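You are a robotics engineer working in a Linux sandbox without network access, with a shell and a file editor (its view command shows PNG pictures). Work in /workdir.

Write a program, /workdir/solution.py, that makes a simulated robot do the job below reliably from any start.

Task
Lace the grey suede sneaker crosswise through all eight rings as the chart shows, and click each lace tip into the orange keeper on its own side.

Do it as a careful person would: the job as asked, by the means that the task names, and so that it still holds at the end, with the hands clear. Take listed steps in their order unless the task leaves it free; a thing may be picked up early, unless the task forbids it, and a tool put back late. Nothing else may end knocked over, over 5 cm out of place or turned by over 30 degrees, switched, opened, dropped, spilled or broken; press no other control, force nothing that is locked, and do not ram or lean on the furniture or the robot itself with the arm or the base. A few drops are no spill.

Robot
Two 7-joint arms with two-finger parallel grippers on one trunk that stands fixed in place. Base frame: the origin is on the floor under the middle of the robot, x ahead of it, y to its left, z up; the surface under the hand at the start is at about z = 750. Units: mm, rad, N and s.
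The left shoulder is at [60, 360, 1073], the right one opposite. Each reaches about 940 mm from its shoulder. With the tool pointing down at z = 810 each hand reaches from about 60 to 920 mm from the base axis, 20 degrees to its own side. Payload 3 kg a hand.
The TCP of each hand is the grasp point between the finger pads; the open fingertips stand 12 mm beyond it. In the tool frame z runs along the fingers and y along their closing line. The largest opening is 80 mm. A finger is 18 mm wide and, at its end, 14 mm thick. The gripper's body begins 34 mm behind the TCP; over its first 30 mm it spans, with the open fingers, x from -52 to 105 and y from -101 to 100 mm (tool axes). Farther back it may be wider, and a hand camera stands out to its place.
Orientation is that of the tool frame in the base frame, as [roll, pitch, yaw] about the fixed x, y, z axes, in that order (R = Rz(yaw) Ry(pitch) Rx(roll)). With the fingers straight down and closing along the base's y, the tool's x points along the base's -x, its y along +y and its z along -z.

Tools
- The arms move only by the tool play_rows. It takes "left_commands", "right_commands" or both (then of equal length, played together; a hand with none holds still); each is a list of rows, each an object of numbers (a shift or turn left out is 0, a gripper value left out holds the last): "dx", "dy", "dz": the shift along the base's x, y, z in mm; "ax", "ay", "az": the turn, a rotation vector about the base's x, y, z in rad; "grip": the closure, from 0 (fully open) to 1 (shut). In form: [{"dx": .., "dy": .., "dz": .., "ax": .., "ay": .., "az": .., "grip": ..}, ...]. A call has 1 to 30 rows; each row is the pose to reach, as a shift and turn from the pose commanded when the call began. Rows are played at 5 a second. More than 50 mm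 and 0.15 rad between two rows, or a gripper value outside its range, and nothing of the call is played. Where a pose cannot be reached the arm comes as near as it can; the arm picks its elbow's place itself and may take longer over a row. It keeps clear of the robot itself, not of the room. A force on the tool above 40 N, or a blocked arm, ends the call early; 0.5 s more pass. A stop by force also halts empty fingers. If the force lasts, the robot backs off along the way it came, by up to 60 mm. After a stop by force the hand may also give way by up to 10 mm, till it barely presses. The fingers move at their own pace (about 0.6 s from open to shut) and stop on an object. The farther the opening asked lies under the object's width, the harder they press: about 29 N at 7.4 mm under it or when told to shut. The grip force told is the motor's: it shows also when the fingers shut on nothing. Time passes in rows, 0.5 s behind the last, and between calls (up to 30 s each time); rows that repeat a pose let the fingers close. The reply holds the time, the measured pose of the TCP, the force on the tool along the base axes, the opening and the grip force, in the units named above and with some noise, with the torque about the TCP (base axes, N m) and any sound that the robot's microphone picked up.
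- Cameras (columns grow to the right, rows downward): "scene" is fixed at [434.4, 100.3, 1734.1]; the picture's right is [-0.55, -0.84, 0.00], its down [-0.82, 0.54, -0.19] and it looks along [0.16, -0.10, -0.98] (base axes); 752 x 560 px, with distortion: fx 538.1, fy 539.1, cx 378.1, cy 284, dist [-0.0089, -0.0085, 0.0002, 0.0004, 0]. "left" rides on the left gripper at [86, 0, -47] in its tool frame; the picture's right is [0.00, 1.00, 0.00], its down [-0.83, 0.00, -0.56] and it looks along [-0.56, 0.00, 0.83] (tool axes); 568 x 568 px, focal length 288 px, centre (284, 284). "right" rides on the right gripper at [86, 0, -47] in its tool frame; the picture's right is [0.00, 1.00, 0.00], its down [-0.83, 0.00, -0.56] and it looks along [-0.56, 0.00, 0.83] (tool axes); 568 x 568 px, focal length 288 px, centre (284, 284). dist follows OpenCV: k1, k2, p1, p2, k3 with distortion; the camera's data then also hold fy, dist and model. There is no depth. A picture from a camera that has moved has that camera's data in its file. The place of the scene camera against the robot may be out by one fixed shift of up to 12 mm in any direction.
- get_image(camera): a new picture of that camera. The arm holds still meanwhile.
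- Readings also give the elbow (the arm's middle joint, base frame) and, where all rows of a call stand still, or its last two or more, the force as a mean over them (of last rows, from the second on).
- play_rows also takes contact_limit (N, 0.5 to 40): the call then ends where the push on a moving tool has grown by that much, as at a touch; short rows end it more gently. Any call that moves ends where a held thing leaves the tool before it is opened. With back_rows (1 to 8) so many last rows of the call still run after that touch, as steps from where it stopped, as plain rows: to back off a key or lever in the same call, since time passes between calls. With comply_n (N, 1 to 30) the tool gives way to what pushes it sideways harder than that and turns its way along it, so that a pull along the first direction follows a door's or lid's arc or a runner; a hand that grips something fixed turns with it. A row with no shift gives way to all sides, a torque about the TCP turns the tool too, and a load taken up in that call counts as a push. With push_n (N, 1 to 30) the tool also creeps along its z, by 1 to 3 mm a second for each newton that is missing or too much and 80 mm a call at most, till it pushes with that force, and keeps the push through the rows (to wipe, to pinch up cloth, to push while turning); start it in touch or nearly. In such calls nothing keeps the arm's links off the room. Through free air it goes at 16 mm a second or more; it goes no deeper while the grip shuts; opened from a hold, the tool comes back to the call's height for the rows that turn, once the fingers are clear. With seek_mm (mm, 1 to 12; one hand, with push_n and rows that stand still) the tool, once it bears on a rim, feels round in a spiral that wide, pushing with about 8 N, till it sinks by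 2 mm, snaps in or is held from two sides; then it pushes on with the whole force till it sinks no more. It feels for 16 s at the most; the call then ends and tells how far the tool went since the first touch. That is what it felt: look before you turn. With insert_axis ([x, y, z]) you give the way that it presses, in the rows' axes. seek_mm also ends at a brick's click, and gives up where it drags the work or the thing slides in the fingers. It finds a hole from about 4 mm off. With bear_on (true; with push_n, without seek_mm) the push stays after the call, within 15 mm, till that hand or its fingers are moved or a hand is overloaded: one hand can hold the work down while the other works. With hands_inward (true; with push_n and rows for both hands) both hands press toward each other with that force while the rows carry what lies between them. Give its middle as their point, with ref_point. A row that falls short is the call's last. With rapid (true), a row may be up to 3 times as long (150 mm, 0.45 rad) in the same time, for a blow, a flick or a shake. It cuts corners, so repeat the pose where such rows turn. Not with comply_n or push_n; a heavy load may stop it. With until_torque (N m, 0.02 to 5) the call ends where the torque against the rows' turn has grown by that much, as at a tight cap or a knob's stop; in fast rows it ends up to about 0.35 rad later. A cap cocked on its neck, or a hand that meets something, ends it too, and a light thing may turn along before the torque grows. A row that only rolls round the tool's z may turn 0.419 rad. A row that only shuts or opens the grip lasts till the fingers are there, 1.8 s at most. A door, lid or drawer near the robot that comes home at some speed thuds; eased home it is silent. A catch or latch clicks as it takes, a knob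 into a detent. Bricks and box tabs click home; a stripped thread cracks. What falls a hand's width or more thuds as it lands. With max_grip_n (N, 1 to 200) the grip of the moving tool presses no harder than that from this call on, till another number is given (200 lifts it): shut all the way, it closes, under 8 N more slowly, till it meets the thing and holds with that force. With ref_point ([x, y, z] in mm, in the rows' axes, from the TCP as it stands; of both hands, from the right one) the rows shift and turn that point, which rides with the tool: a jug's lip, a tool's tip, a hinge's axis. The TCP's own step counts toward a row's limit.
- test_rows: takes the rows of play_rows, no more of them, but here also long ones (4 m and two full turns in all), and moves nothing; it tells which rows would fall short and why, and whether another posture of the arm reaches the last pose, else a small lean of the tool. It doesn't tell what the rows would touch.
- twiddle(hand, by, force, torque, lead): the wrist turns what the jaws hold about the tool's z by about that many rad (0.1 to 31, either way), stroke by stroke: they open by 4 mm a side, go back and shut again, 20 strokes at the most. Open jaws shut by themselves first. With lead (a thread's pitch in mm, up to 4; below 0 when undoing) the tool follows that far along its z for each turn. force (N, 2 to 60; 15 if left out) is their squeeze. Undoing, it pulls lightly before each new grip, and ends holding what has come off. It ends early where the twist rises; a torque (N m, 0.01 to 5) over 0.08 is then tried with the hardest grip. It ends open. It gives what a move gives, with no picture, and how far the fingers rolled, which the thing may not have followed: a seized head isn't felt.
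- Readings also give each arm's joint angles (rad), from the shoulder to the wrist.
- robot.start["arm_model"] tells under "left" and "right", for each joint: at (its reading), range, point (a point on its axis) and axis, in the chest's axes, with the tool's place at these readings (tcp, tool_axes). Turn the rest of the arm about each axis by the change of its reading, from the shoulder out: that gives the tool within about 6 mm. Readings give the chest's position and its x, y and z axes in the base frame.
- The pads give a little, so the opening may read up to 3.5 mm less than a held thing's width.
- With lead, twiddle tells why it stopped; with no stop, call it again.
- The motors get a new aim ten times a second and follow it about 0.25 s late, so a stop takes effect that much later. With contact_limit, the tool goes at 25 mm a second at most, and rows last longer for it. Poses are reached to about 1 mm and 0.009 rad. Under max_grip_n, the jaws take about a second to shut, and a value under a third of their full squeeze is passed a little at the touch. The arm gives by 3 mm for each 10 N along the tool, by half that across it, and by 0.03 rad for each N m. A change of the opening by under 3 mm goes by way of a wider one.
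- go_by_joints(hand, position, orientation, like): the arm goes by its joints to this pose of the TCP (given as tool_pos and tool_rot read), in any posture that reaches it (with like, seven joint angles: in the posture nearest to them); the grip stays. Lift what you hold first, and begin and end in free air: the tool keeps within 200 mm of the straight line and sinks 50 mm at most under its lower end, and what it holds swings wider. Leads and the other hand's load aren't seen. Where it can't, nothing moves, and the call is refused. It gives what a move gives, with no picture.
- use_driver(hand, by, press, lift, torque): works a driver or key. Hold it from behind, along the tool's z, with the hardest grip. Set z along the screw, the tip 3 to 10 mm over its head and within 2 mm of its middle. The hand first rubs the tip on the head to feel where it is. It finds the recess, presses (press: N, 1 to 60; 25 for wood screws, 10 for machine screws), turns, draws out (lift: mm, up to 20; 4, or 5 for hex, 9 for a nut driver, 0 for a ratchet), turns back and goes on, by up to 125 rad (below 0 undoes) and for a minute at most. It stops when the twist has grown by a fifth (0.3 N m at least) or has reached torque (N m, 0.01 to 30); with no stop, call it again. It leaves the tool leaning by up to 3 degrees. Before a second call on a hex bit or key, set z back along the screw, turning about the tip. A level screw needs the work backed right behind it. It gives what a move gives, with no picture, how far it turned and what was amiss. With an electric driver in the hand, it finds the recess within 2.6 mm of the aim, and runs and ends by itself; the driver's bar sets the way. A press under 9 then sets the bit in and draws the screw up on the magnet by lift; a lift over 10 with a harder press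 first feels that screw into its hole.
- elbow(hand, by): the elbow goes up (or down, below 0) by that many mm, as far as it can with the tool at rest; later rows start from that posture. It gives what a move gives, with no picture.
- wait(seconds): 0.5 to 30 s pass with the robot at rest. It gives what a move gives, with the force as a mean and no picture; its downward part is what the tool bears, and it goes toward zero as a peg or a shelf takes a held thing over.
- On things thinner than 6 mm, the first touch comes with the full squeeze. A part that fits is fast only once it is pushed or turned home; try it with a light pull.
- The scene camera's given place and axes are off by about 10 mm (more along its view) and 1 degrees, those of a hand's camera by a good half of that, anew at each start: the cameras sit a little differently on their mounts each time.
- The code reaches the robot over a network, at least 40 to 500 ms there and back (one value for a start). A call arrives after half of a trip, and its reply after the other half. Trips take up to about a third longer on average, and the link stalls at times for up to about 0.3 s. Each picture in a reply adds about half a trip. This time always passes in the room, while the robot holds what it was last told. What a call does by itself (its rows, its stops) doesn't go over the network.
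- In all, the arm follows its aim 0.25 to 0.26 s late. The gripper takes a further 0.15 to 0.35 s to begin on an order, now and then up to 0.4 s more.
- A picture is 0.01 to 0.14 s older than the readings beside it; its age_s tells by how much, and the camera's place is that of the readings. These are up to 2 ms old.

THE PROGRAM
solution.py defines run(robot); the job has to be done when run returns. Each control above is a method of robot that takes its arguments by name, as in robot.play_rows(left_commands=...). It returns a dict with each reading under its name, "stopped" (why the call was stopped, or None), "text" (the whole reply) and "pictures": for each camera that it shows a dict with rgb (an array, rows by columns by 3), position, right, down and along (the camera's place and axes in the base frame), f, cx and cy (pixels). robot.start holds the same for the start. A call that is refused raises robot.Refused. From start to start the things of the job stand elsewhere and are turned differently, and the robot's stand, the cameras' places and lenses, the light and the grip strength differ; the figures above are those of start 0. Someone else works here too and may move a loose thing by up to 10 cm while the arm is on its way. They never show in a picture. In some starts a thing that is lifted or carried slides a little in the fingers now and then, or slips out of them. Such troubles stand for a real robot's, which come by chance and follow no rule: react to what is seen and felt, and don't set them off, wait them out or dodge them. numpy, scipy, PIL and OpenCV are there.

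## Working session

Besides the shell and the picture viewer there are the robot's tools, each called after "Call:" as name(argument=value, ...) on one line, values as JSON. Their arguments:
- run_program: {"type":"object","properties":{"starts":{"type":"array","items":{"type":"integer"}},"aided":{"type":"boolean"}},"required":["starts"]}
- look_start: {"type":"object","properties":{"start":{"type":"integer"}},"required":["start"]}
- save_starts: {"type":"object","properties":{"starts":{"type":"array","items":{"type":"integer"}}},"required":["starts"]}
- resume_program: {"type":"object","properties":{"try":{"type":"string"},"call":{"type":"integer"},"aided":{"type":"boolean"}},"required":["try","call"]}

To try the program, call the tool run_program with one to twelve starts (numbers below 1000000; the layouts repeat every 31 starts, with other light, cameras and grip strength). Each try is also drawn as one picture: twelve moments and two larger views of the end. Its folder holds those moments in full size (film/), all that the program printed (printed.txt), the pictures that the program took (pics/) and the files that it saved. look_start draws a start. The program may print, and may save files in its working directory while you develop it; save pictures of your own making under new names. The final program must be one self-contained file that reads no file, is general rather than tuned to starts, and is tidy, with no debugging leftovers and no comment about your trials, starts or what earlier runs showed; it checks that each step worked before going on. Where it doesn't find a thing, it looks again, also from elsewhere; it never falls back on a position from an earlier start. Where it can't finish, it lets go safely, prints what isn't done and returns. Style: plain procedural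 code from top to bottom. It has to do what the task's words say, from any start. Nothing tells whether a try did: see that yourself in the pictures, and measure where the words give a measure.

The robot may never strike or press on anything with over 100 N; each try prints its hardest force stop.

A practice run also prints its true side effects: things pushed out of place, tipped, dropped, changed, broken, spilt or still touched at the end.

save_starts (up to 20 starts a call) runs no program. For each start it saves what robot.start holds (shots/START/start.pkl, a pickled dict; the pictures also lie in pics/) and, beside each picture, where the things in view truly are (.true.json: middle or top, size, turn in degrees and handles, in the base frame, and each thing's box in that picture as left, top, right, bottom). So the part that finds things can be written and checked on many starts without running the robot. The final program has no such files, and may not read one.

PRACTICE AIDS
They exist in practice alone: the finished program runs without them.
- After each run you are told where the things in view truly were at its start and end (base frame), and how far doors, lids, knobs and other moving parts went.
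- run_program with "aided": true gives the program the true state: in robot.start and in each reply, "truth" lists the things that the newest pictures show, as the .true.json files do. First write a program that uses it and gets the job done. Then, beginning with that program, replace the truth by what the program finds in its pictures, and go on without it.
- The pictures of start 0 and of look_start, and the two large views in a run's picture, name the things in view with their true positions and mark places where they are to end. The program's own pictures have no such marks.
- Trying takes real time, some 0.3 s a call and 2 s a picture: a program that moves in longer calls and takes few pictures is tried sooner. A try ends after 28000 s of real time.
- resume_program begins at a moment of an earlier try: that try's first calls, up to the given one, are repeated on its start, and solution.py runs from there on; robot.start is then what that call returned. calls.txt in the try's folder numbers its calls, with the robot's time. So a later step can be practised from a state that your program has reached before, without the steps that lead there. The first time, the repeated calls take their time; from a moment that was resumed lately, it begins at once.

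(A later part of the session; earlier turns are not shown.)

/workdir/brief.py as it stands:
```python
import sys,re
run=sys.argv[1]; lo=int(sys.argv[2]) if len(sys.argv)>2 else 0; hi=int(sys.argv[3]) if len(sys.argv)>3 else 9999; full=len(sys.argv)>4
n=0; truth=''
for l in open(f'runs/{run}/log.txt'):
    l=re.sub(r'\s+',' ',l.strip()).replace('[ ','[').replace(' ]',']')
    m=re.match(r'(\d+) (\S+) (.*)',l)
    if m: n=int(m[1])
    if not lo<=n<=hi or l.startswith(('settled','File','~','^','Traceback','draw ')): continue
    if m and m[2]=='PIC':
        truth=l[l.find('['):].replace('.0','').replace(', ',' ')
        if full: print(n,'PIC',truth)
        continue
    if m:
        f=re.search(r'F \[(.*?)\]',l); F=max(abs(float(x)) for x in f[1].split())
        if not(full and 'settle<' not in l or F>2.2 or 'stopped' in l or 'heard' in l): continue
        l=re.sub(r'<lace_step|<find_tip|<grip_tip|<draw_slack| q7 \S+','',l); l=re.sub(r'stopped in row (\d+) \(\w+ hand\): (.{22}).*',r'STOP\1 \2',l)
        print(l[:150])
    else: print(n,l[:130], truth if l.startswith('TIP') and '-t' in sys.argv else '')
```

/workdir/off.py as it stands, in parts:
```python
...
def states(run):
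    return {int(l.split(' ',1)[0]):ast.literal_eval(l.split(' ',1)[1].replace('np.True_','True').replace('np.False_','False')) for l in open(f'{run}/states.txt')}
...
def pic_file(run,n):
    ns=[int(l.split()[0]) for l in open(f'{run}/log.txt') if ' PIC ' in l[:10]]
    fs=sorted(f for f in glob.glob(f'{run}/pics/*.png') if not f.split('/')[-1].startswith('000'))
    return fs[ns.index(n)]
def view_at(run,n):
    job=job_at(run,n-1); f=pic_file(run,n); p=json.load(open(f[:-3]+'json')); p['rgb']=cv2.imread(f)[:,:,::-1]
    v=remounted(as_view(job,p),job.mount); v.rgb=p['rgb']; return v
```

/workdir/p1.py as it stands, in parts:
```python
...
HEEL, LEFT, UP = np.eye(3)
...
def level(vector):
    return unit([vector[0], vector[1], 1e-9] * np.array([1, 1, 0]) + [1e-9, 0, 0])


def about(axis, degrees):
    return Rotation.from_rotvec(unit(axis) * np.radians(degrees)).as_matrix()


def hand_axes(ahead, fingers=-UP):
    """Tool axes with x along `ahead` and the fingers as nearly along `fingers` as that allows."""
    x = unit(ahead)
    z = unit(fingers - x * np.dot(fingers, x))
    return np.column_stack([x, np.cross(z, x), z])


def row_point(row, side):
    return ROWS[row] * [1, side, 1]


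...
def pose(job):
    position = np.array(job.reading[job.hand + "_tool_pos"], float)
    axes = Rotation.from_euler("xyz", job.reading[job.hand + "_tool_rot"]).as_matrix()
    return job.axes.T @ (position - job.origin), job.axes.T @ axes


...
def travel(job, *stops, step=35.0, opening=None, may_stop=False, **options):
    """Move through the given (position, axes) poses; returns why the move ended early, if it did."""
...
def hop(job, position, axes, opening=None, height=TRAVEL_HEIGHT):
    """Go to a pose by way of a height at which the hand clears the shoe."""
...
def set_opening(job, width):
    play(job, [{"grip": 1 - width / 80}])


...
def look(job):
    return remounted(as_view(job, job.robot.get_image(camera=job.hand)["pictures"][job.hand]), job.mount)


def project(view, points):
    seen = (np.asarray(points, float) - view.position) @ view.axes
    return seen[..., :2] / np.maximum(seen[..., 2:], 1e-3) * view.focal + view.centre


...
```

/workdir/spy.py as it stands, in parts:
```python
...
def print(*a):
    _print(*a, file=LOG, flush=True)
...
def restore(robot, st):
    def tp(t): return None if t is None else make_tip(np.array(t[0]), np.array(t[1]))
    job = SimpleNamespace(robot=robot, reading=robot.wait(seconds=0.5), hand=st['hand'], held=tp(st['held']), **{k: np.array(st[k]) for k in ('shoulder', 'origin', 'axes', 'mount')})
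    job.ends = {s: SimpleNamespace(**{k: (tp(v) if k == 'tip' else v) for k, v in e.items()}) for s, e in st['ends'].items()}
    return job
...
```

```bash
cd /workdir; cat > pics.py <<'E'
import sys
from off import *
# pics.py run cols scale crop n n n
run='runs/'+sys.argv[1]; cols=int(sys.argv[2]); sc=float(sys.argv[3]); crop=sys.argv[4]
ims=[]
for n in map(int,sys.argv[5:]):
    im=cv2.imread(pic_file(run,n))
    if crop!='-': a=list(map(int,crop.split(','))); im=im[a[1]:a[3],a[0]:a[2]]
    im=(255*(im/255.)**0.7).astype(np.uint8)
    im=cv2.resize(im,None,fx=sc,fy=sc,interpolation=cv2.INTER_CUBIC if sc>1 else cv2.INTER_AREA); cv2.putText(im,str(n),(4,18),0,.6,(0,255,255),2); ims.append(im)
h=max(i.shape[0] for i in ims); w=max(i.shape[1] for i in ims)
out=np.zeros((h*-(-len(ims)//cols),w*cols,3),np.uint8)
for k,i in enumerate(ims): out[k//cols*h:k//cols*h+i.shape[0],k%cols*w:k%cols*w+i.shape[1]]=i
cv2.imwrite('/tmp/m.png',out)
E
python3 brief.py 012_start7 44 62 f; python3 brief.py 012_start9 38 52 f; python3 pics.py 012_start7 3 0.9 - 33 45 47 49 61 82
```

```text
44 t66 tips_near p [-77.6 -4.4 132.1] az -80 F [0. 0.4 -0.5] w 8.1
45 PIC [([-103 -34 77] 79) ([-139 -136 3] 90)]
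46 t68 tips_near p [-135.6 -13.3 129.3] az -80 F [-0.7 -0.4 -0.8] w 8.1
47 PIC [([-103 -34 77] 79) ([-139 -136 3] 90)]
47 TIP 1 rings 0 nose [-98.6 -52.3 73.9] mid [-101.9 -35. 77.3] axis [18. -96. -19.] len 35.3 
48 t70 free_spot<draw_out p [-74.4 -138.2 224.6] az -70 F [0.2 -0.5 0.2] w 8.1
49 PIC [([-103 -34 77] 79) ([-139 -136 3] 90)]
50 t72 grip_tip<draw_out p [-105.1 -50.1 95.7] az -79 F [0.2 0.2 -0.7] w 13.2
52 t76 grip_tip<draw_out p [-102.5 -49.6 79.8] az -79 F [-0.5 0.3 0.] w 13.2
53 t78 grip_tip<draw_out p [-102.2 -49.7 80.1] az -79 F [0.6 0.1 0.9] w 4.9 STOP1 the held thing left th
54 t79 grip_tip<draw_out p [-102.2 -49.7 80.1] az -79 F [0.1 0.8 0.2] w 4.8
54 HELD [4.4 0. 6.1] [100. 0. 0.] 
55 t81 draw_out p [-99.8 -83.9 85.2] az -79 F [0.1 3.4 -0.9] w 4.8
56 t84 lay_down<draw_out p [-120.4 -204.1 24.9] az -90 F [-0.3 0.2 -0.4] w 4.8
57 t86 lay_down<draw_out p [-118.7 -204.9 14.] az -90 F [0.7 1.1 -0.5] w 4.8
58 t87 set_opening<release<lay_down p [-118.7 -205. 13.9] az -90 F [-0.4 -1.1 0.] w 14.7
59 t88 lay_down<draw_out p [-121.2 -208. 43.] az -90 F [-0.2 0.4 -0.6] w 14.7
60 t90 tips_near p [-89.4 -165.1 99.2] az -90 F [0.8 0.3 0.4] w 14.7
61 PIC [([-122 -187 3] 90) ([-139 -136 3] 90)]
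62 t91 tips_near p [-148.6 -167.9 100.2] az -90 F [0.3 0.1 0.4] w 14.7
38 PIC [([-114 -7 100] 91) ([-140 -134 3] 90)]
38 hold [3.8 0.4 -0.1] 0.42790697674418604 cost 1.5 
39 t59 put_through p [-112.7 16.6 90.9] az -80 F [-0.7 -0.6 0.8] w 4.1
41 t63 put_through p [-109.1 -14.7 91.5] az -80 F [-0.2 -0.2 0.6] w 4.1
42 t64 set_opening<release<put_through p [-108.6 -14.7 91.6] az -80 F [-0. 0.5 0.] w 9.7
43 t66 put_through p [-115.8 -16.4 118.7] az -80 F [0.3 0.7 -0.9] w 9.7
44 t68 tips_near p [-77.3 -5.1 131.2] az -81 F [-0.4 -0.5 -0.2] w 9.7
45 PIC [([-127 -55 19] 14) ([-140 -134 3] 90)]
46 t69 tips_near p [-137.4 -14.5 129.] az -81 F [0. 0.6 -0.3] w 9.7
47 PIC [([-127 -55 19] 14) ([-140 -134 3] 90)]
48 t73 search_tips p [-89.3 -0.8 291.2] az -171 F [0.2 -0.6 0.3] w 80.1
49 PIC [([-127 -55 19] 14) ([-140 -134 3] 90)]
50 t75 search_tips p [-91.7 -170.9 287.9] az -171 F [-0.1 -0.5 -0.3] w 80.1
51 PIC [([-127 -55 19] 14) ([-140 -134 3] 90)]
52 t79 tips_near p [-89.1 -35.7 125.3] az -104 F [-0. 0.2 -0.5] w 29.7
```

View /tmp/m.png

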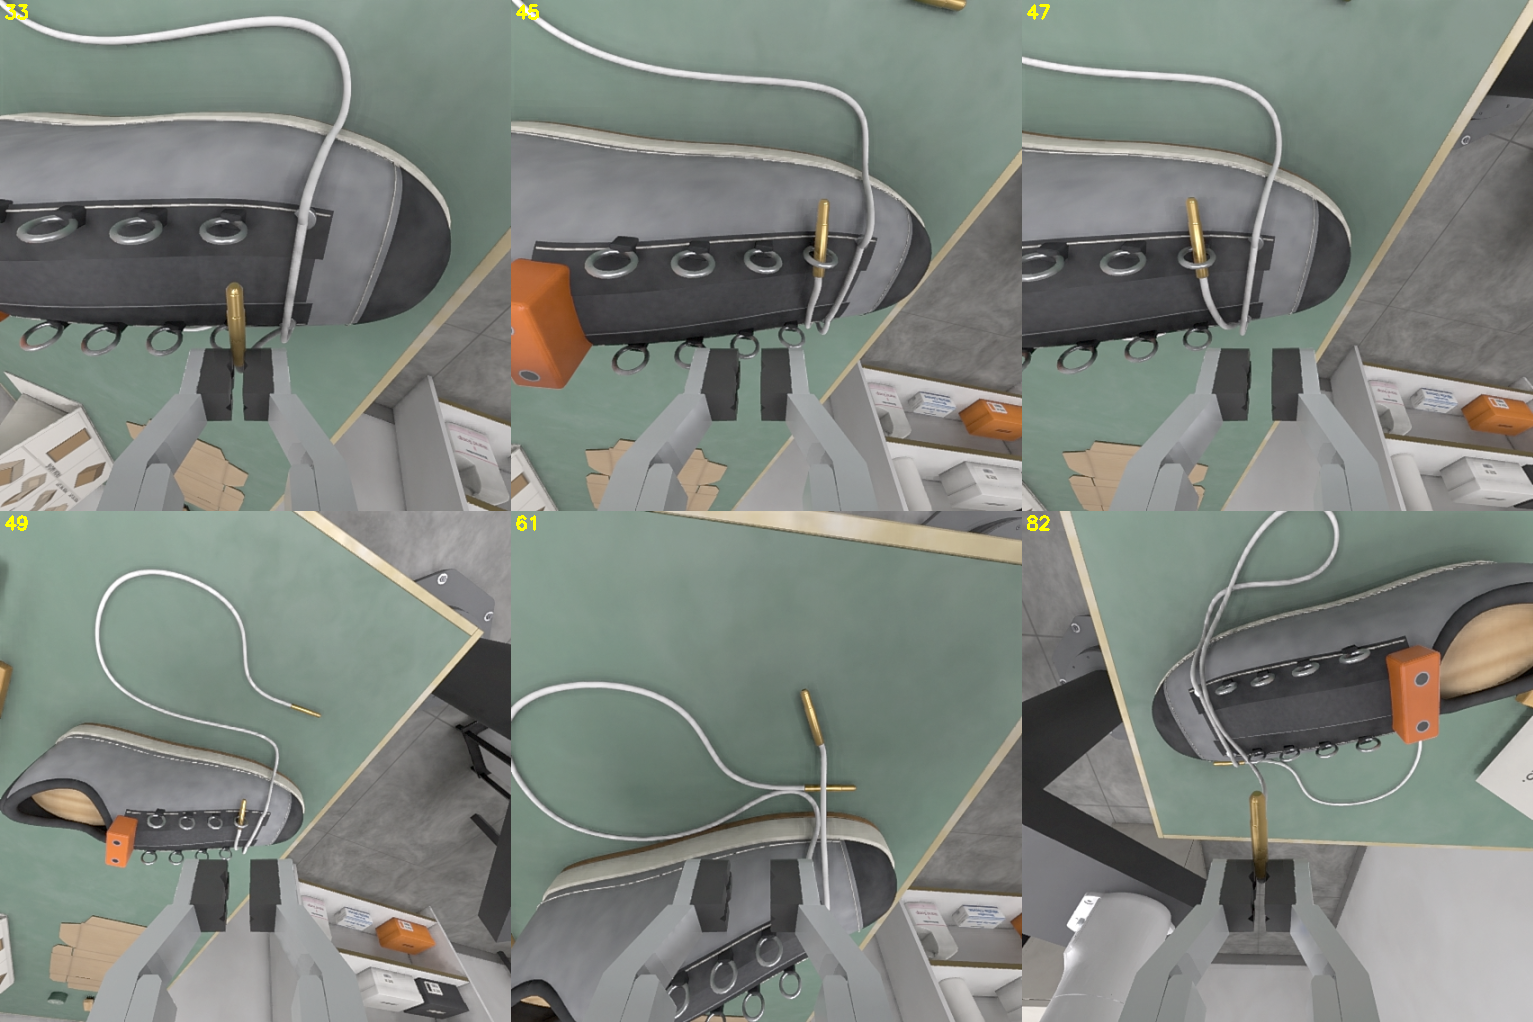

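```bash
cd /workdir; python3 brief.py 012_start21 390 402 f; cat > mk.sh <<'E'
#!/bin/bash
# mk.sh xfile [run call]
cd /workdir
{ cat p1.py p2.py; [ -f p3.py ] && sed 's/^def run(robot)/def main(robot)/' p3.py; 
if [ -n "$2" ]; then echo; echo "ST = $(python3 -c "
from off import *
st=states('runs/$2'); print(repr(st[max(k for k in st if k<=$3)]))")"; fi
[ "$1" != "-" ] && cat $1; cat spy.py; } > solution.py
python3 -c "import ast;ast.parse(open('solution.py').read())"
E
chmod +x mk.sh; cat > x3.py <<'E'


def main(robot):
    job = restore(robot, ST)
    p, R = pose(job); d = level(R[:, 0] - LEFT) + 0.14 * UP
    look(job)
    for k in range(1, 10):
        travel(job, (p + 5 * k * d, R), step=2.5)
        job.reading = robot.wait(seconds=1.5); look(job)
E
./mk.sh x3.py 012_start7 54; sed -n 50,58p runs/012_start7/calls.txt | cut -c1-120
```

```text
390 PIC [([-91 -3 109] 90) ([-108 284 2] 90)]
390 hold [0.6 -0.1 -2.] -0.9372909698996655 cost 0.2 
391 t843 put_through p [-89. 12.6 103.3] az -80 F [-1. -0.1 1.1] w 4.2
393 t847 put_through p [-82.3 -15.1 101.8] az -80 F [-0.9 1.3 -0.2] w 4.2
394 t849 set_opening<release<put_through p [-82.5 -15.4 102.3] az -80 F [-1. 2. 1.] w 8.4
395 t850 put_through p [-89.8 -16.3 129.4] az -80 F [-0.2 1.2 -0.1] w 8.3
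396 t853 tips_near p [-39.7 -19.8 137.3] az -108 F [0.2 -0.3 0.] w 8.3
397 PIC [([-88 -55 40] 20) ([-108 285 2] 90)]
398 t855 tips_near p [-94.4 -0.4 139.2] az -108 F [0.7 0.4 0.8] w 8.3
399 PIC [([-88 -55 40] 20) ([-108 285 2] 90)]
400 t860 search_tips p [-91.1 0.5 290.5] az 165 F [0.2 -0.1 0.1] w 80.0
401 PIC [([-88 -55 40] 20) ([-108 285 2] 90)]
402 t862 search_tips p [-98. -163.9 289.8] az 165 F [0.4 -0.3 -0.3] w 80.0
50 72.1 s play_rows
51 73.0 s play_rows
52 75.8 s play_rows
53 77.7 s play_rows
54 78.7 s play_rows
55 81.2 s play_rows
56 84.4 s play_rows
57 85.8 s play_rows
58 87.2 s play_rows
```

Call:
resume_program(try="012_start7", call=54, aided=true)

```text
start 7: the program ran to its end; ended at 111 s after 29 calls; force stops 0; side effects: lace tip left is still touched; picture: runs/013_start7/film.png
truly, at the start (base frame, mm): white shoelace middle [712.0, -110.0, 757.0]; brass lace tip middle [637.0, -34.0, 753.0], turned -129.0 degrees; white shoelace middle [559.0, -302.0, 757.0]; brass lace tip middle [468.0, -245.0, 753.0], turned -129.0 degrees; grey suede sneaker middle [628.0, -200.0, 812.0], turned -129.0 degrees
truly, at the end (base frame, mm): white shoelace middle [641.0, -133.0, 772.0]; brass lace tip middle [534.0, -228.0, 833.0], turned -31.0 degrees; white shoelace middle [556.0, -306.0, 757.0]; brass lace tip middle [468.0, -245.0, 753.0], turned -129.0 degrees; grey suede sneaker middle [618.0, -211.0, 812.0], turned -122.0 degrees; lacing chart middle [875.0, -382.0, 892.0], turned -147.0 degrees
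truly, parts that move: brown card box lid flap turns from 90 (shut) to 0 (open) degrees: 0 at the start, 0 to 0 on the way, 0 at the end; brown card box right lid wing turns from 90 (shut) to 0 (open) degrees: 0 at the start, 0 to 0 on the way, 0 at the end; brown card box lid turns from 90 (shut) to 0 (open) degrees: 0 at the start, 0 to 0 on the way, 0 at the end; brown card box left lid wing turns from 90 (shut) to 0 (open) degrees: 0 at the start, 0 to 0 on the way, 0 at the end
calls 29 cpu 1
```

```bash
cd /workdir; python3 brief.py 013_start7 0 99 f | grep -v ' t[0-9]* *p.*xx' | awk 'NR%3!=0 || 1' | cut -c1-100 | grep -v PIC | awk 'NR%2==1'; python3 pics.py 013_start7 4 1.5 150,330,420,568 2 5 8 11 14 17 23 29
```

```text
3 t81 p [-101.8 -54. 81.5] az -79 F [0.3 -1. 0.3] w 4.6
6 t85 p [-101.7 -60.5 80.6] az -79 F [0.5 0.2 -0.5] w 4.6
9 t88 p [-100.4 -64.5 82.6] az -79 F [0.4 -0.6 -0.5] w 4.6
12 t92 p [-100.2 -69.5 81.3] az -79 F [0.1 -0.4 -0.6] w 4.6
15 t95 p [-100.5 -74.8 84.8] az -79 F [0.6 4.4 -0.4] w 4.6
18 t99 p [-99.2 -79.3 83.5] az -79 F [-0.8 4.8 0.9] w 4.6
21 t102 p [-99.2 -85.4 85.8] az -79 F [-0.7 4.5 -1.1] w 4.6
24 t105 p [-98.1 -88.9 85.8] az -79 F [-0.6 4.5 -1.1] w 4.6
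27 t109 p [-97.5 -95.6 86.8] az -79 F [-0.1 3.6 -0.8] w 4.6
```

View /tmp/m.png

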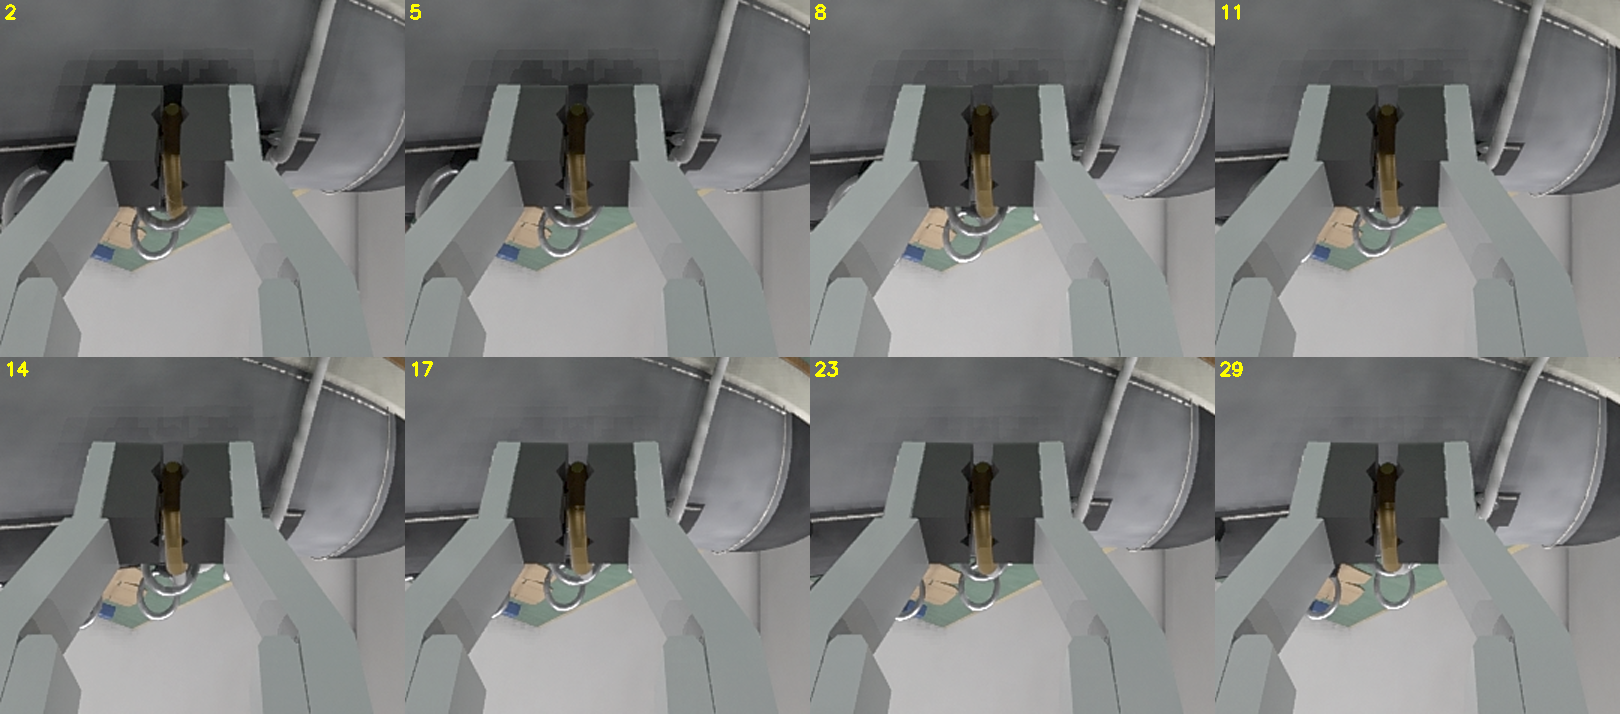

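```bash
cd /workdir; cat > x3.py <<'E'


def main(robot):
    job = restore(robot, ST)
    p, R = pose(job); d = level(R[:, 0] - LEFT) + 0.14 * UP
    travel(job, (p + 28 * d, R), step=2.5)
    set_opening(job, 14)
    travel(job, (p + 28 * d + 60 * UP, R), step=10, may_stop=True)
    for pos, ahead in (([-110, 20, 125], LEFT), ([-110, 50, 110], LEFT), ([-105, 28, 125], -HEEL), ([-110, -10, 120], -LEFT)):
        hop(job, np.array(pos, float), hand_axes(about(UP, 5) @ ahead), opening=80); look(job)
E
./mk.sh x3.py 012_start7 54
```

```text
(no output)
```

Call:
resume_program(try="012_start7", call=54)

```text
start 7: the program ran to its end; ended at 110 s after 14 calls; force stops 0; side effects: none; picture: runs/014_start7/film.png
truly, at the start (base frame, mm): white shoelace middle [712.0, -110.0, 757.0]; brass lace tip middle [637.0, -34.0, 753.0], turned -129.0 degrees; white shoelace middle [559.0, -302.0, 757.0]; brass lace tip middle [468.0, -245.0, 753.0], turned -129.0 degrees; grey suede sneaker middle [628.0, -200.0, 812.0], turned -129.0 degrees
truly, at the end (base frame, mm): white shoelace middle [651.0, -124.0, 772.0]; brass lace tip middle [543.0, -212.0, 831.0], turned -31.0 degrees; white shoelace middle [559.0, -302.0, 757.0]; brass lace tip middle [468.0, -245.0, 753.0], turned -129.0 degrees; grey suede sneaker middle [628.0, -200.0, 812.0], turned -129.0 degrees; lacing chart middle [875.0, -382.0, 892.0], turned -147.0 degrees
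truly, parts that move: brown card box lid flap turns from 90 (shut) to 0 (open) degrees: 0 at the start, 0 to 0 on the way, 0 at the end
calls 14 cpu 1
```

```bash
cd /workdir; grep PIC runs/014_start7/log.txt | cut -c1-30; python3 pics.py 014_start7 4 0.8 - $(grep PIC runs/014_start7/log.txt | cut -d' ' -f1)
```

```text
7 PIC  []
9 PIC  []
12 PIC  []
14 PIC  []
```

View /tmp/m.png

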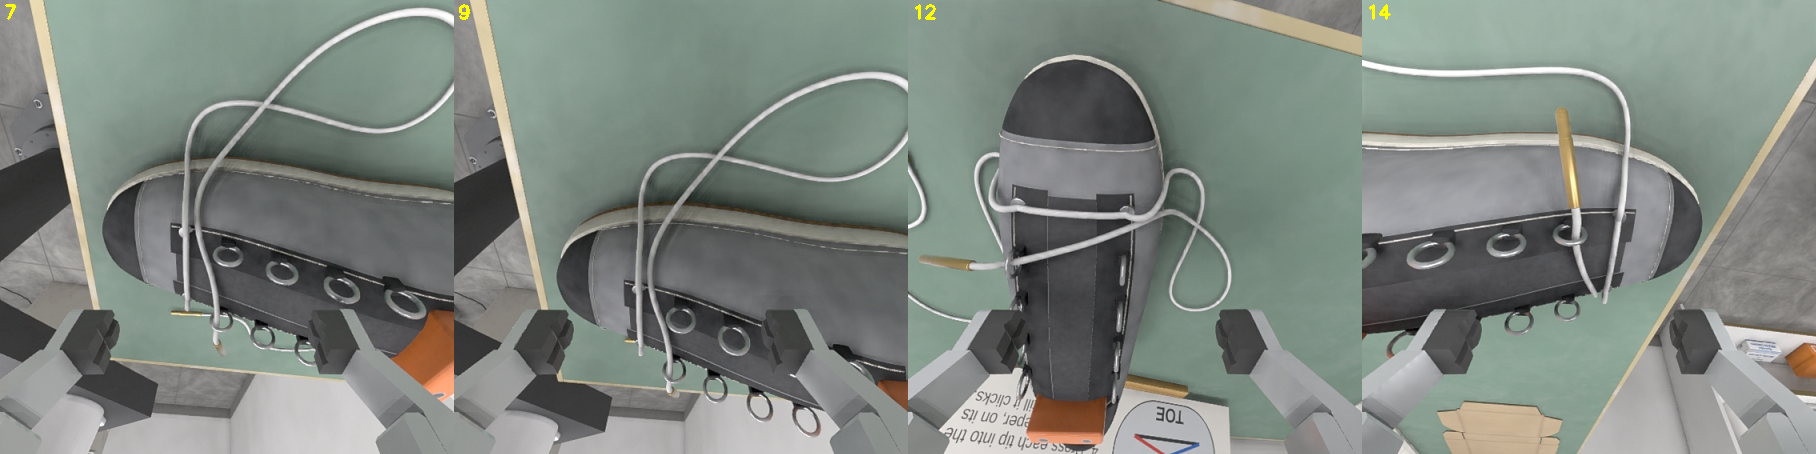

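```bash
cd /workdir; python3 - <<'E'
from off import *
ims=[]
for n in (7,9,12,14):
    v=view_at('runs/014_start7',n); c=project(v,row_point(1,-1)).round().astype(int)
    im=cv2.copyMakeBorder(v.rgb[:,:,::-1],60,60,60,60,0)[c[1]+10:c[1]+110,c[0]+10:c[0]+110]
    ims.append(cv2.resize((255*(im/255.)**.6).astype(np.uint8),None,fx=4.5,fy=4.5,interpolation=cv2.INTER_CUBIC))
cv2.imwrite('/tmp/m.png',np.hstack(ims))
E
```

```text
(no output)
```

View /tmp/m.png

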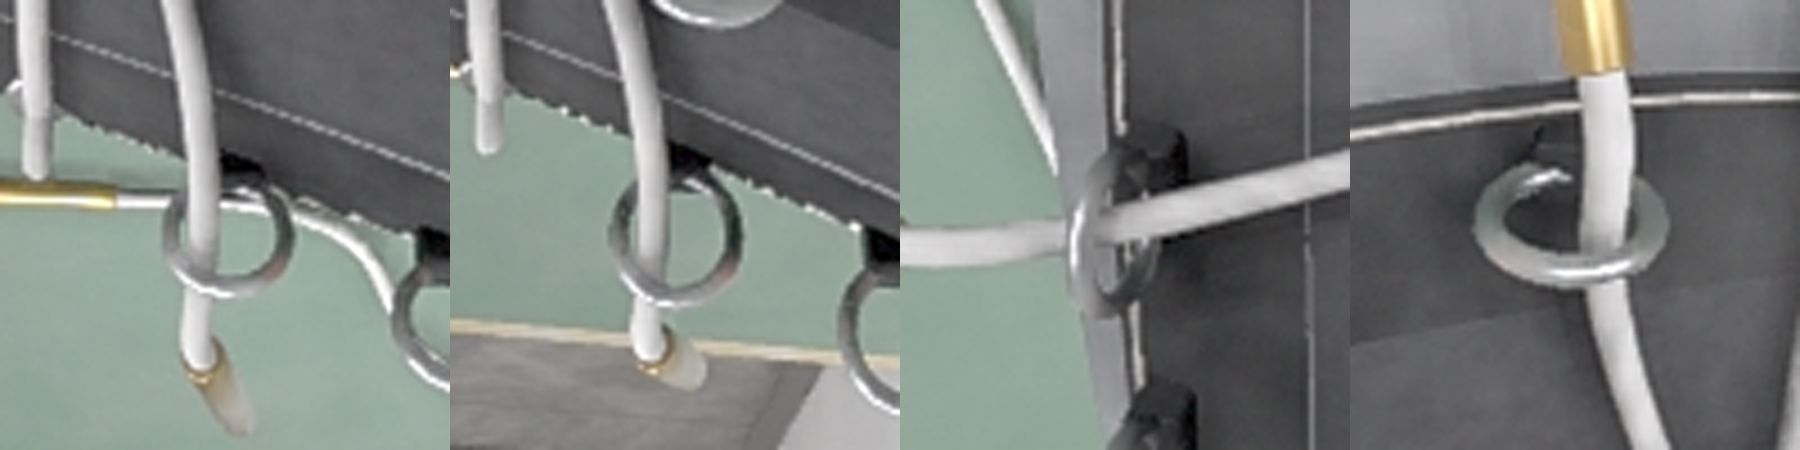

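```bash
cd /workdir; python3 brief.py 014_start7 0 5 f; python3 brief.py 012_start21 225 234 f;  python3 brief.py 012_start21 277 282 f; python3 brief.py 012_start21 362 367 f; python3 brief.py 012_start21 380 384 f; python3 pics.py 012_start21 4 0.8 - 86 135 384 388 390 397 399 403
```

```text
2 t83 p [-100.3 -77.8 84.5] az -79 F [0.2 0.3 0.2] w 4.6
3 t84 set_opening p [-100.4 -77.8 84.5] az -79 F [0.6 1.5 0.] w 14.6
4 t86 p [-98.5 -76.9 143.] az -79 F [-1.2 -0.1 0.2] w 14.6
5 t92 p [-108.4 1.9 165.3] az 63 F [-0.3 -1.1 0.7] w 80.2
225 t482 free_spot<draw_out p [-75.2 -134.5 222.9] az -90 F [1.1 0.2 0.6] w 8.4
226 PIC [([-53 -35 93] 67)]
227 t485 grip_tip<draw_out p [-54.5 -56. 109.9] az -82 F [-0.8 0.3 -0.7] w 13.4
229 t489 grip_tip<draw_out p [-51. -49.6 94.2] az -83 F [1.3 -0.1 -0.2] w 13.4
230 t491 grip_tip<draw_out p [-50.7 -49.4 94.4] az -83 F [-0.5 -0.2 0.2] w 5.1
231 t492 grip_tip<draw_out p [-50.7 -49.5 94.4] az -83 F [0.2 0. -0.2] w 4.9
231 HELD [5.2 0. 6.7] [99. 0. 11.] 
232 t495 draw_out p [-48.2 -84.5 99.2] az -83 F [-0.3 -0.3 0.1] w 4.9
233 t498 lay_down<draw_out p [-86.2 -150.1 26.2] az -105 F [-0.3 0.1 -0.2] w 4.9
234 t500 lay_down<draw_out p [-88. -155.6 11.9] az -105 F [-0.8 0. -0.4] w 4.9
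277 t587 grip_tip<draw_out p [-23.2 45.4 105.3] az 78 F [0. -0.1 0.3] w 13.6
278 t589 grip_tip<draw_out p [-23.3 45.5 105.2] az 78 F [-0.3 -0.3 -0.2] w 4.1
279 t591 grip_tip<draw_out p [-23.3 45.5 105.2] az 78 F [-0.7 -0.5 0.] w 3.7
279 HELD [-0.8 0. 5.9] [100. 0. 0.] 
280 t594 draw_out p [-19.6 80.4 111.5] az 78 F [-0.2 0.2 0.2] w 3.7
281 t597 lay_down<draw_out p [-40.1 197.5 25.9] az 90 F [-0.3 0.6 -0.6] w 3.7
282 t599 lay_down<draw_out p [-40.6 202.6 12.3] az 90 F [-0.2 0.4 -0.4] w 3.7
362 t773 grip_tip<draw_out p [-102.6 45.3 86.3] az 78 F [-1. 0.1 1.8] w 13.4
363 t775 grip_tip<draw_out p [-102.2 45.5 85.9] az 78 F [-0.1 -0. -0.3] w 4.8
364 t777 grip_tip<draw_out p [-102.2 45.6 86.] az 78 F [0.4 1.1 0.2] w 4.3
364 HELD [3.2 0. 8.2] [100. 0. -0.] 
365 t780 draw_out p [-98.8 80.3 90.8] az 78 F [0. 0.3 0.1] w 4.3
366 t783 lay_down<draw_out p [-146.6 152.4 25.2] az 105 F [-0.1 1. 0.1] w 4.3
367 t784 lay_down<draw_out p [-148.8 156.7 13.3] az 105 F [1. 0.7 0.6] w 4.3
380 t814 draw_slack p [-135.5 128.1 309.5] az 101 F [-0.9 0.1 0.6] w 4.2
381 t821 draw_slack p [-134.9 126.1 458.] az 101 F [-0.5 1.2 0.] w 4.2
382 t824 draw_slack p [-134.5 124.9 483.2] az 101 F [0.6 -0.5 -1.8] w 4.2 STOP7 the force on the tool 
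382 DRAWN 1 len 404 
383 t826 draw_slack p [-134.4 125. 483.4] az 101 F [-1. -0.3 -1.8] w 4.2
384 PIC [([-136 144 471] 86) ([-108 284 2] 90)]
```

View /tmp/m.png

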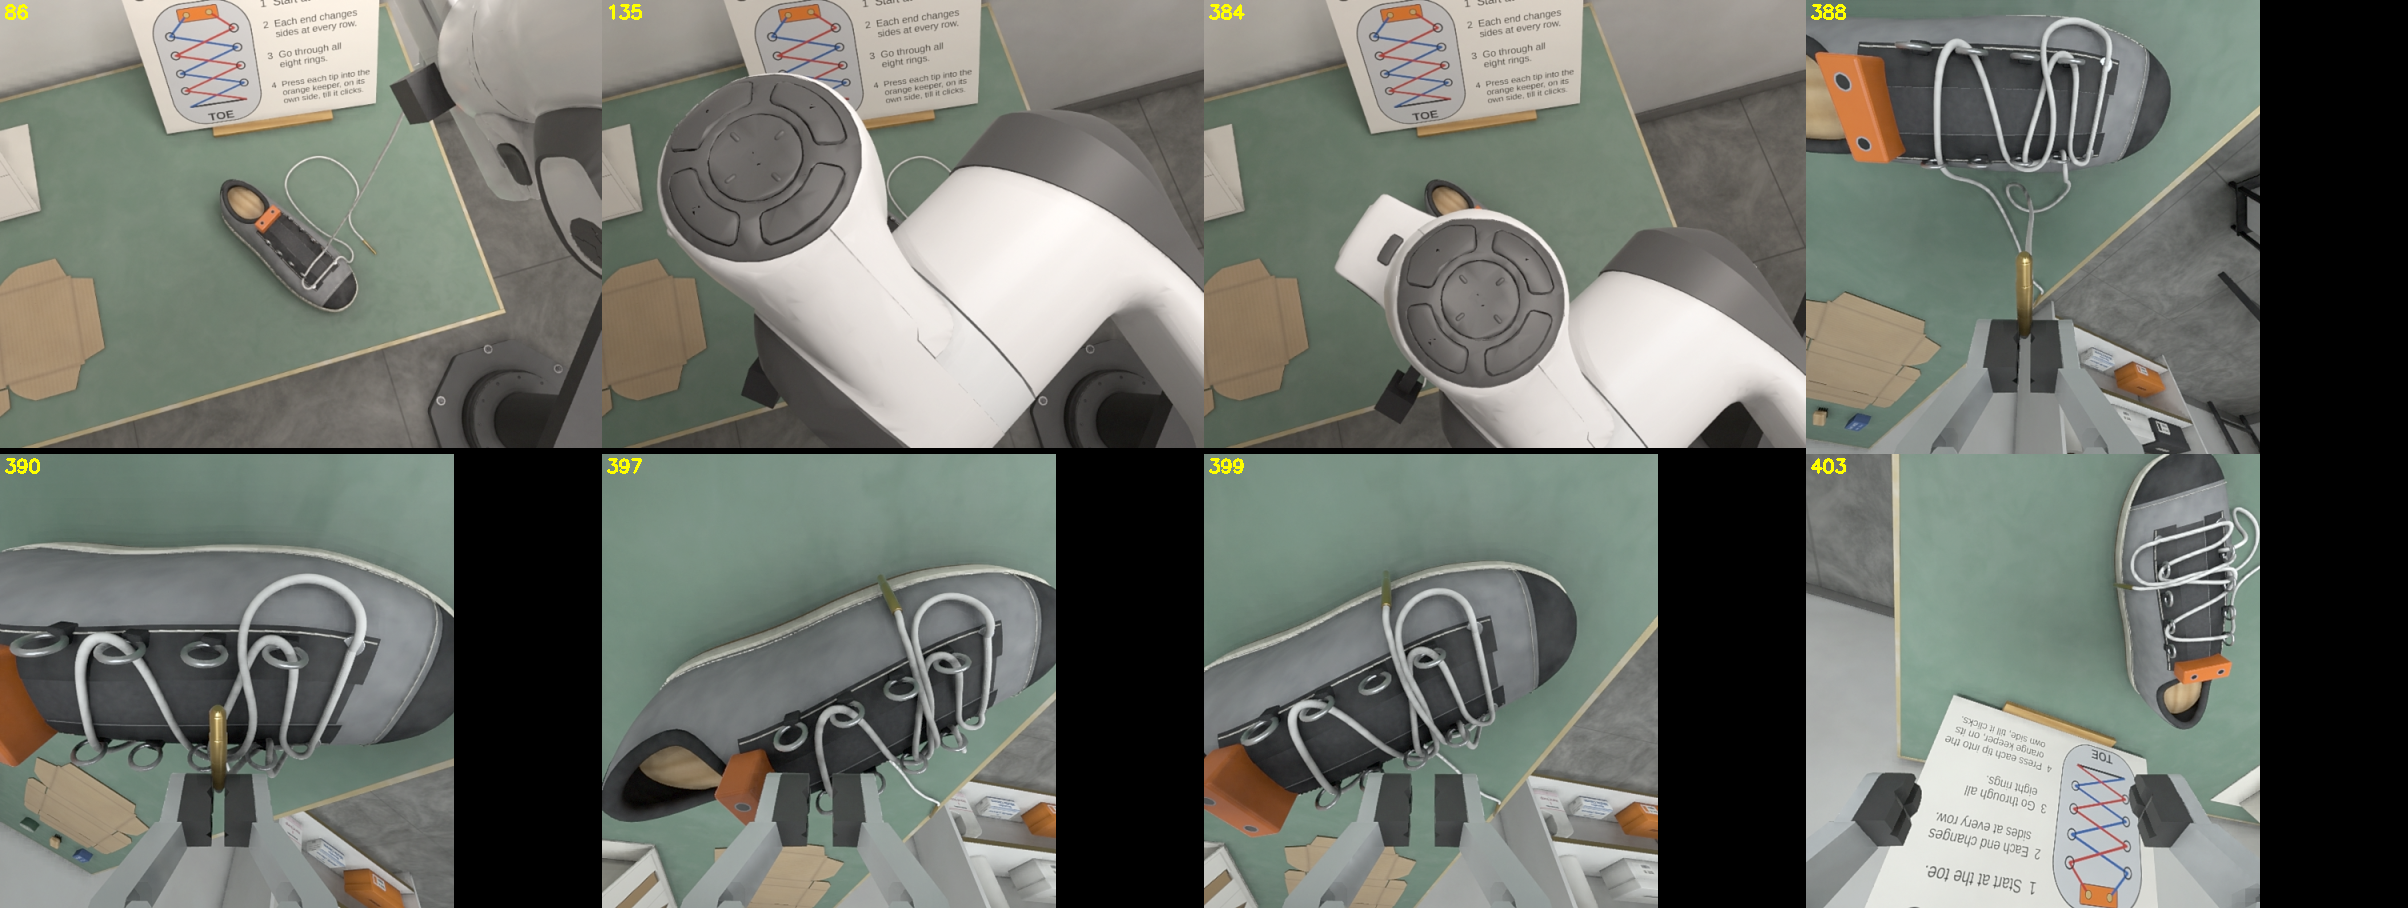

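```bash
cd /workdir; python3 pics.py 012_start21 3 1.3 100,100,500,420 141 148 150; cp /tmp/m.png /tmp/a.png; python3 pics.py 012_start9 3 1.3 100,100,500,420 38 45 47; python3 -c "
import cv2,numpy as np
cv2.imwrite('/tmp/m.png',np.vstack([cv2.imread('/tmp/a.png'),cv2.imread('/tmp/m.png')]))"; python3 brief.py 012_start21 165 179 f
```

```text
165 t346 lay_down<shift_tip p [-137.7 167. 46.2] az 105 F [-0.2 0.1 0.1] w 13.5
166 t348 tips_near p [-158.4 123.4 99.2] az 105 F [-0.2 0.3 -0.2] w 13.5
167 PIC [([-141 117 2] 90) ([-152 -103 2] 90)]
168 t350 tips_near p [-99.1 135.9 99.1] az 105 F [-0.9 -0.1 0.1] w 13.5
169 PIC [([-141 117 2] 90) ([-152 -103 2] 90)]
170 t354 search_tips p [-89.5 1.4 293.1] az 165 F [-0.7 0.1 0.2] w 79.9
171 PIC [([-141 117 2] 90) ([-152 -103 2] 90)]
172 t358 tips_near p [-177.8 101.6 97.5] az 71 F [-0.3 -0.3 -0.2] w 29.7
173 PIC [([-141 117 2] 90) ([-152 -103 2] 90)]
174 t360 tips_near p [-120. 82.5 99.7] az 71 F [0.3 -1.2 -0.9] w 29.7
175 PIC [([-141 117 2] 90) ([-152 -103 2] 90)]
176 t365 tips_near p [-170.7 -71.2 102.9] az -7 F [-1.3 -0.6 0.] w 29.7
177 PIC [([-152 -103 2] 90)]
178 t367 tips_near p [-179.8 -130.7 98.7] az -7 F [0.5 0.1 0.1] w 29.7
179 PIC [([-152 -103 2] 90)]
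179 TIP 1 rings 2 nose [-169.7 -102. 3.] mid [-151.8 -104.3 3.1] axis [-99. 13. -0.] len 34.8 
```

View /tmp/m.png

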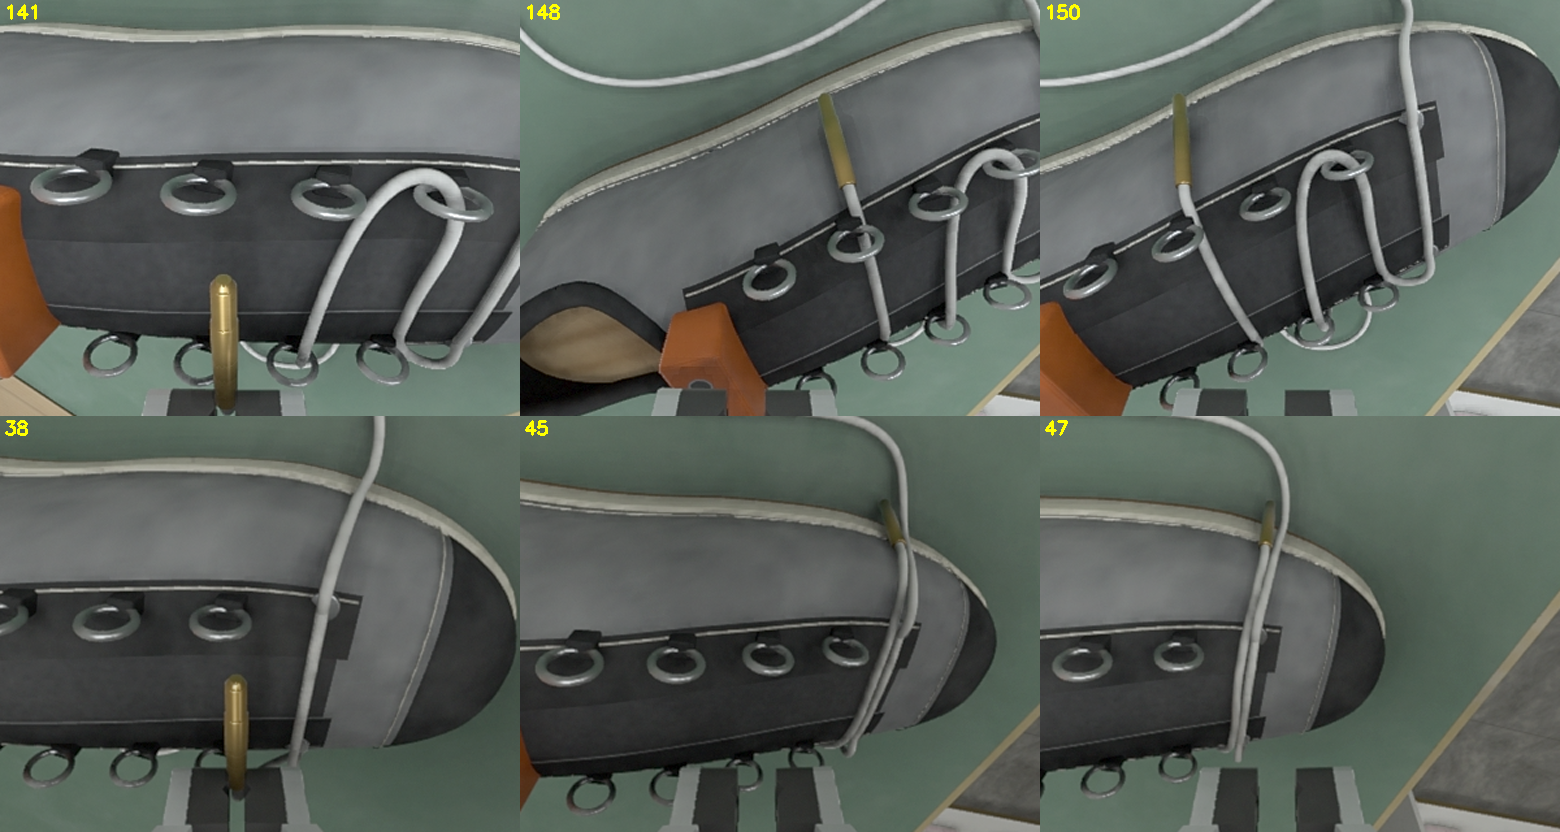

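```bash
cd /workdir; cat > x3.py <<'E'


def main(robot):
    job = restore(robot, ST)
    look(job)
    set_opening(job, 9); look(job)
    p, R = pose(job)
    for k in (4, 8, 14, 20, 28):
        travel(job, (p - k * R[:, 2], R), step=7); look(job)
E
./mk.sh x3.py 012_start9 41
```

```text
(no output)
```

Call:
resume_program(try="012_start9", call=41, aided=true)

```text
start 9: the program ran to its end; ended at 72 s after 14 calls; force stops 0; side effects: none; picture: runs/015_start9/film.png
truly, at the start (base frame, mm): white shoelace middle [793.0, 112.0, 757.0]; brass lace tip middle [716.0, 186.0, 753.0], turned -127.0 degrees; white shoelace middle [645.0, -84.0, 757.0]; brass lace tip middle [552.0, -29.0, 753.0], turned -127.0 degrees; grey suede sneaker middle [711.0, 20.0, 812.0], turned -127.0 degrees
truly, at the end (base frame, mm): white shoelace middle [726.0, 95.0, 772.0]; brass lace tip middle [610.0, 27.0, 773.0], turned -90.0 degrees; white shoelace middle [645.0, -84.0, 757.0]; brass lace tip middle [552.0, -29.0, 753.0], turned -127.0 degrees; grey suede sneaker middle [711.0, 20.0, 812.0], turned -127.0 degrees; lacing chart middle [949.0, -189.0, 892.0], turned -131.0 degrees; brown card box lid flap middle [954.0, 325.0, 751.0], turned to 0.0 degrees (shut 90.0, open 0.0)
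truly, parts that move: brown card box lid flap turns from 90 (shut) to 0 (open) degrees: 0 at the start, 0 to 0 on the way, 0 at the end; brown card box right lid wing turns from 90 (shut) to 0 (open) degrees: 0 at the start, 0 to 0 on the way, 0 at the end; brown card box lid turns from 90 (shut) to 0 (open) degrees: 0 at the start, 0 to 0 on the way, 0 at the end; brown card box left lid wing turns from 90 (shut) to 0 (open) degrees: 0 at the start, 0 to 0 on the way, 0 at the end; brown card box back wall turns from 90 (shut) to 0 (open) degrees: -0 at the start, -0 to -0 on the way, -0 at the end; brown card box right back ear turns from 90 (shut) to 0 (open) degrees: 0 at the start, 0 to 0 on the way, 0 at the end
calls 14 cpu 1
```

```bash
cd /workdir; python3 brief.py 015_start9 0 99 f; python3 pics.py 015_start9 4 2 180,250,400,460 $(grep PIC runs/015_start9/log.txt | cut -d' ' -f1)
```

```text
2 PIC [([-103 -34 82] 91) ([-140 -134 3] 90)]
3 t66 set_opening p [-108.7 -15. 91.6] az -80 F [-0. 0.4 0.5] w 10.1
4 PIC [([-102 -45 61] 48) ([-140 -134 3] 90)]
5 t67 p [-110.3 -15.1 95.8] az -80 F [-0.3 0.5 0.7] w 10.1
6 PIC [([-120 -55 31] 21) ([-140 -134 3] 90)]
7 t68 p [-110.2 -15.1 98.6] az -80 F [-0.2 0.8 -0.1] w 10.1
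8 PIC [([-124 -54 23] 14) ([-140 -134 3] 90)]
9 t69 p [-112.5 -16.9 105.5] az -80 F [0.7 1.2 0.4] w 10.1
10 PIC [([-127 -54 23] 14) ([-140 -134 3] 90)]
11 t70 p [-114.9 -15.5 110.6] az -80 F [0.2 1. 0.] w 10.1
12 PIC [([-127 -54 23] 14) ([-140 -134 3] 90)]
13 t72 p [-116.3 -16.9 117.9] az -80 F [0.3 -0.1 0.] w 10.1
14 PIC [([-127 -54 23] 14) ([-140 -134 3] 90)]
```

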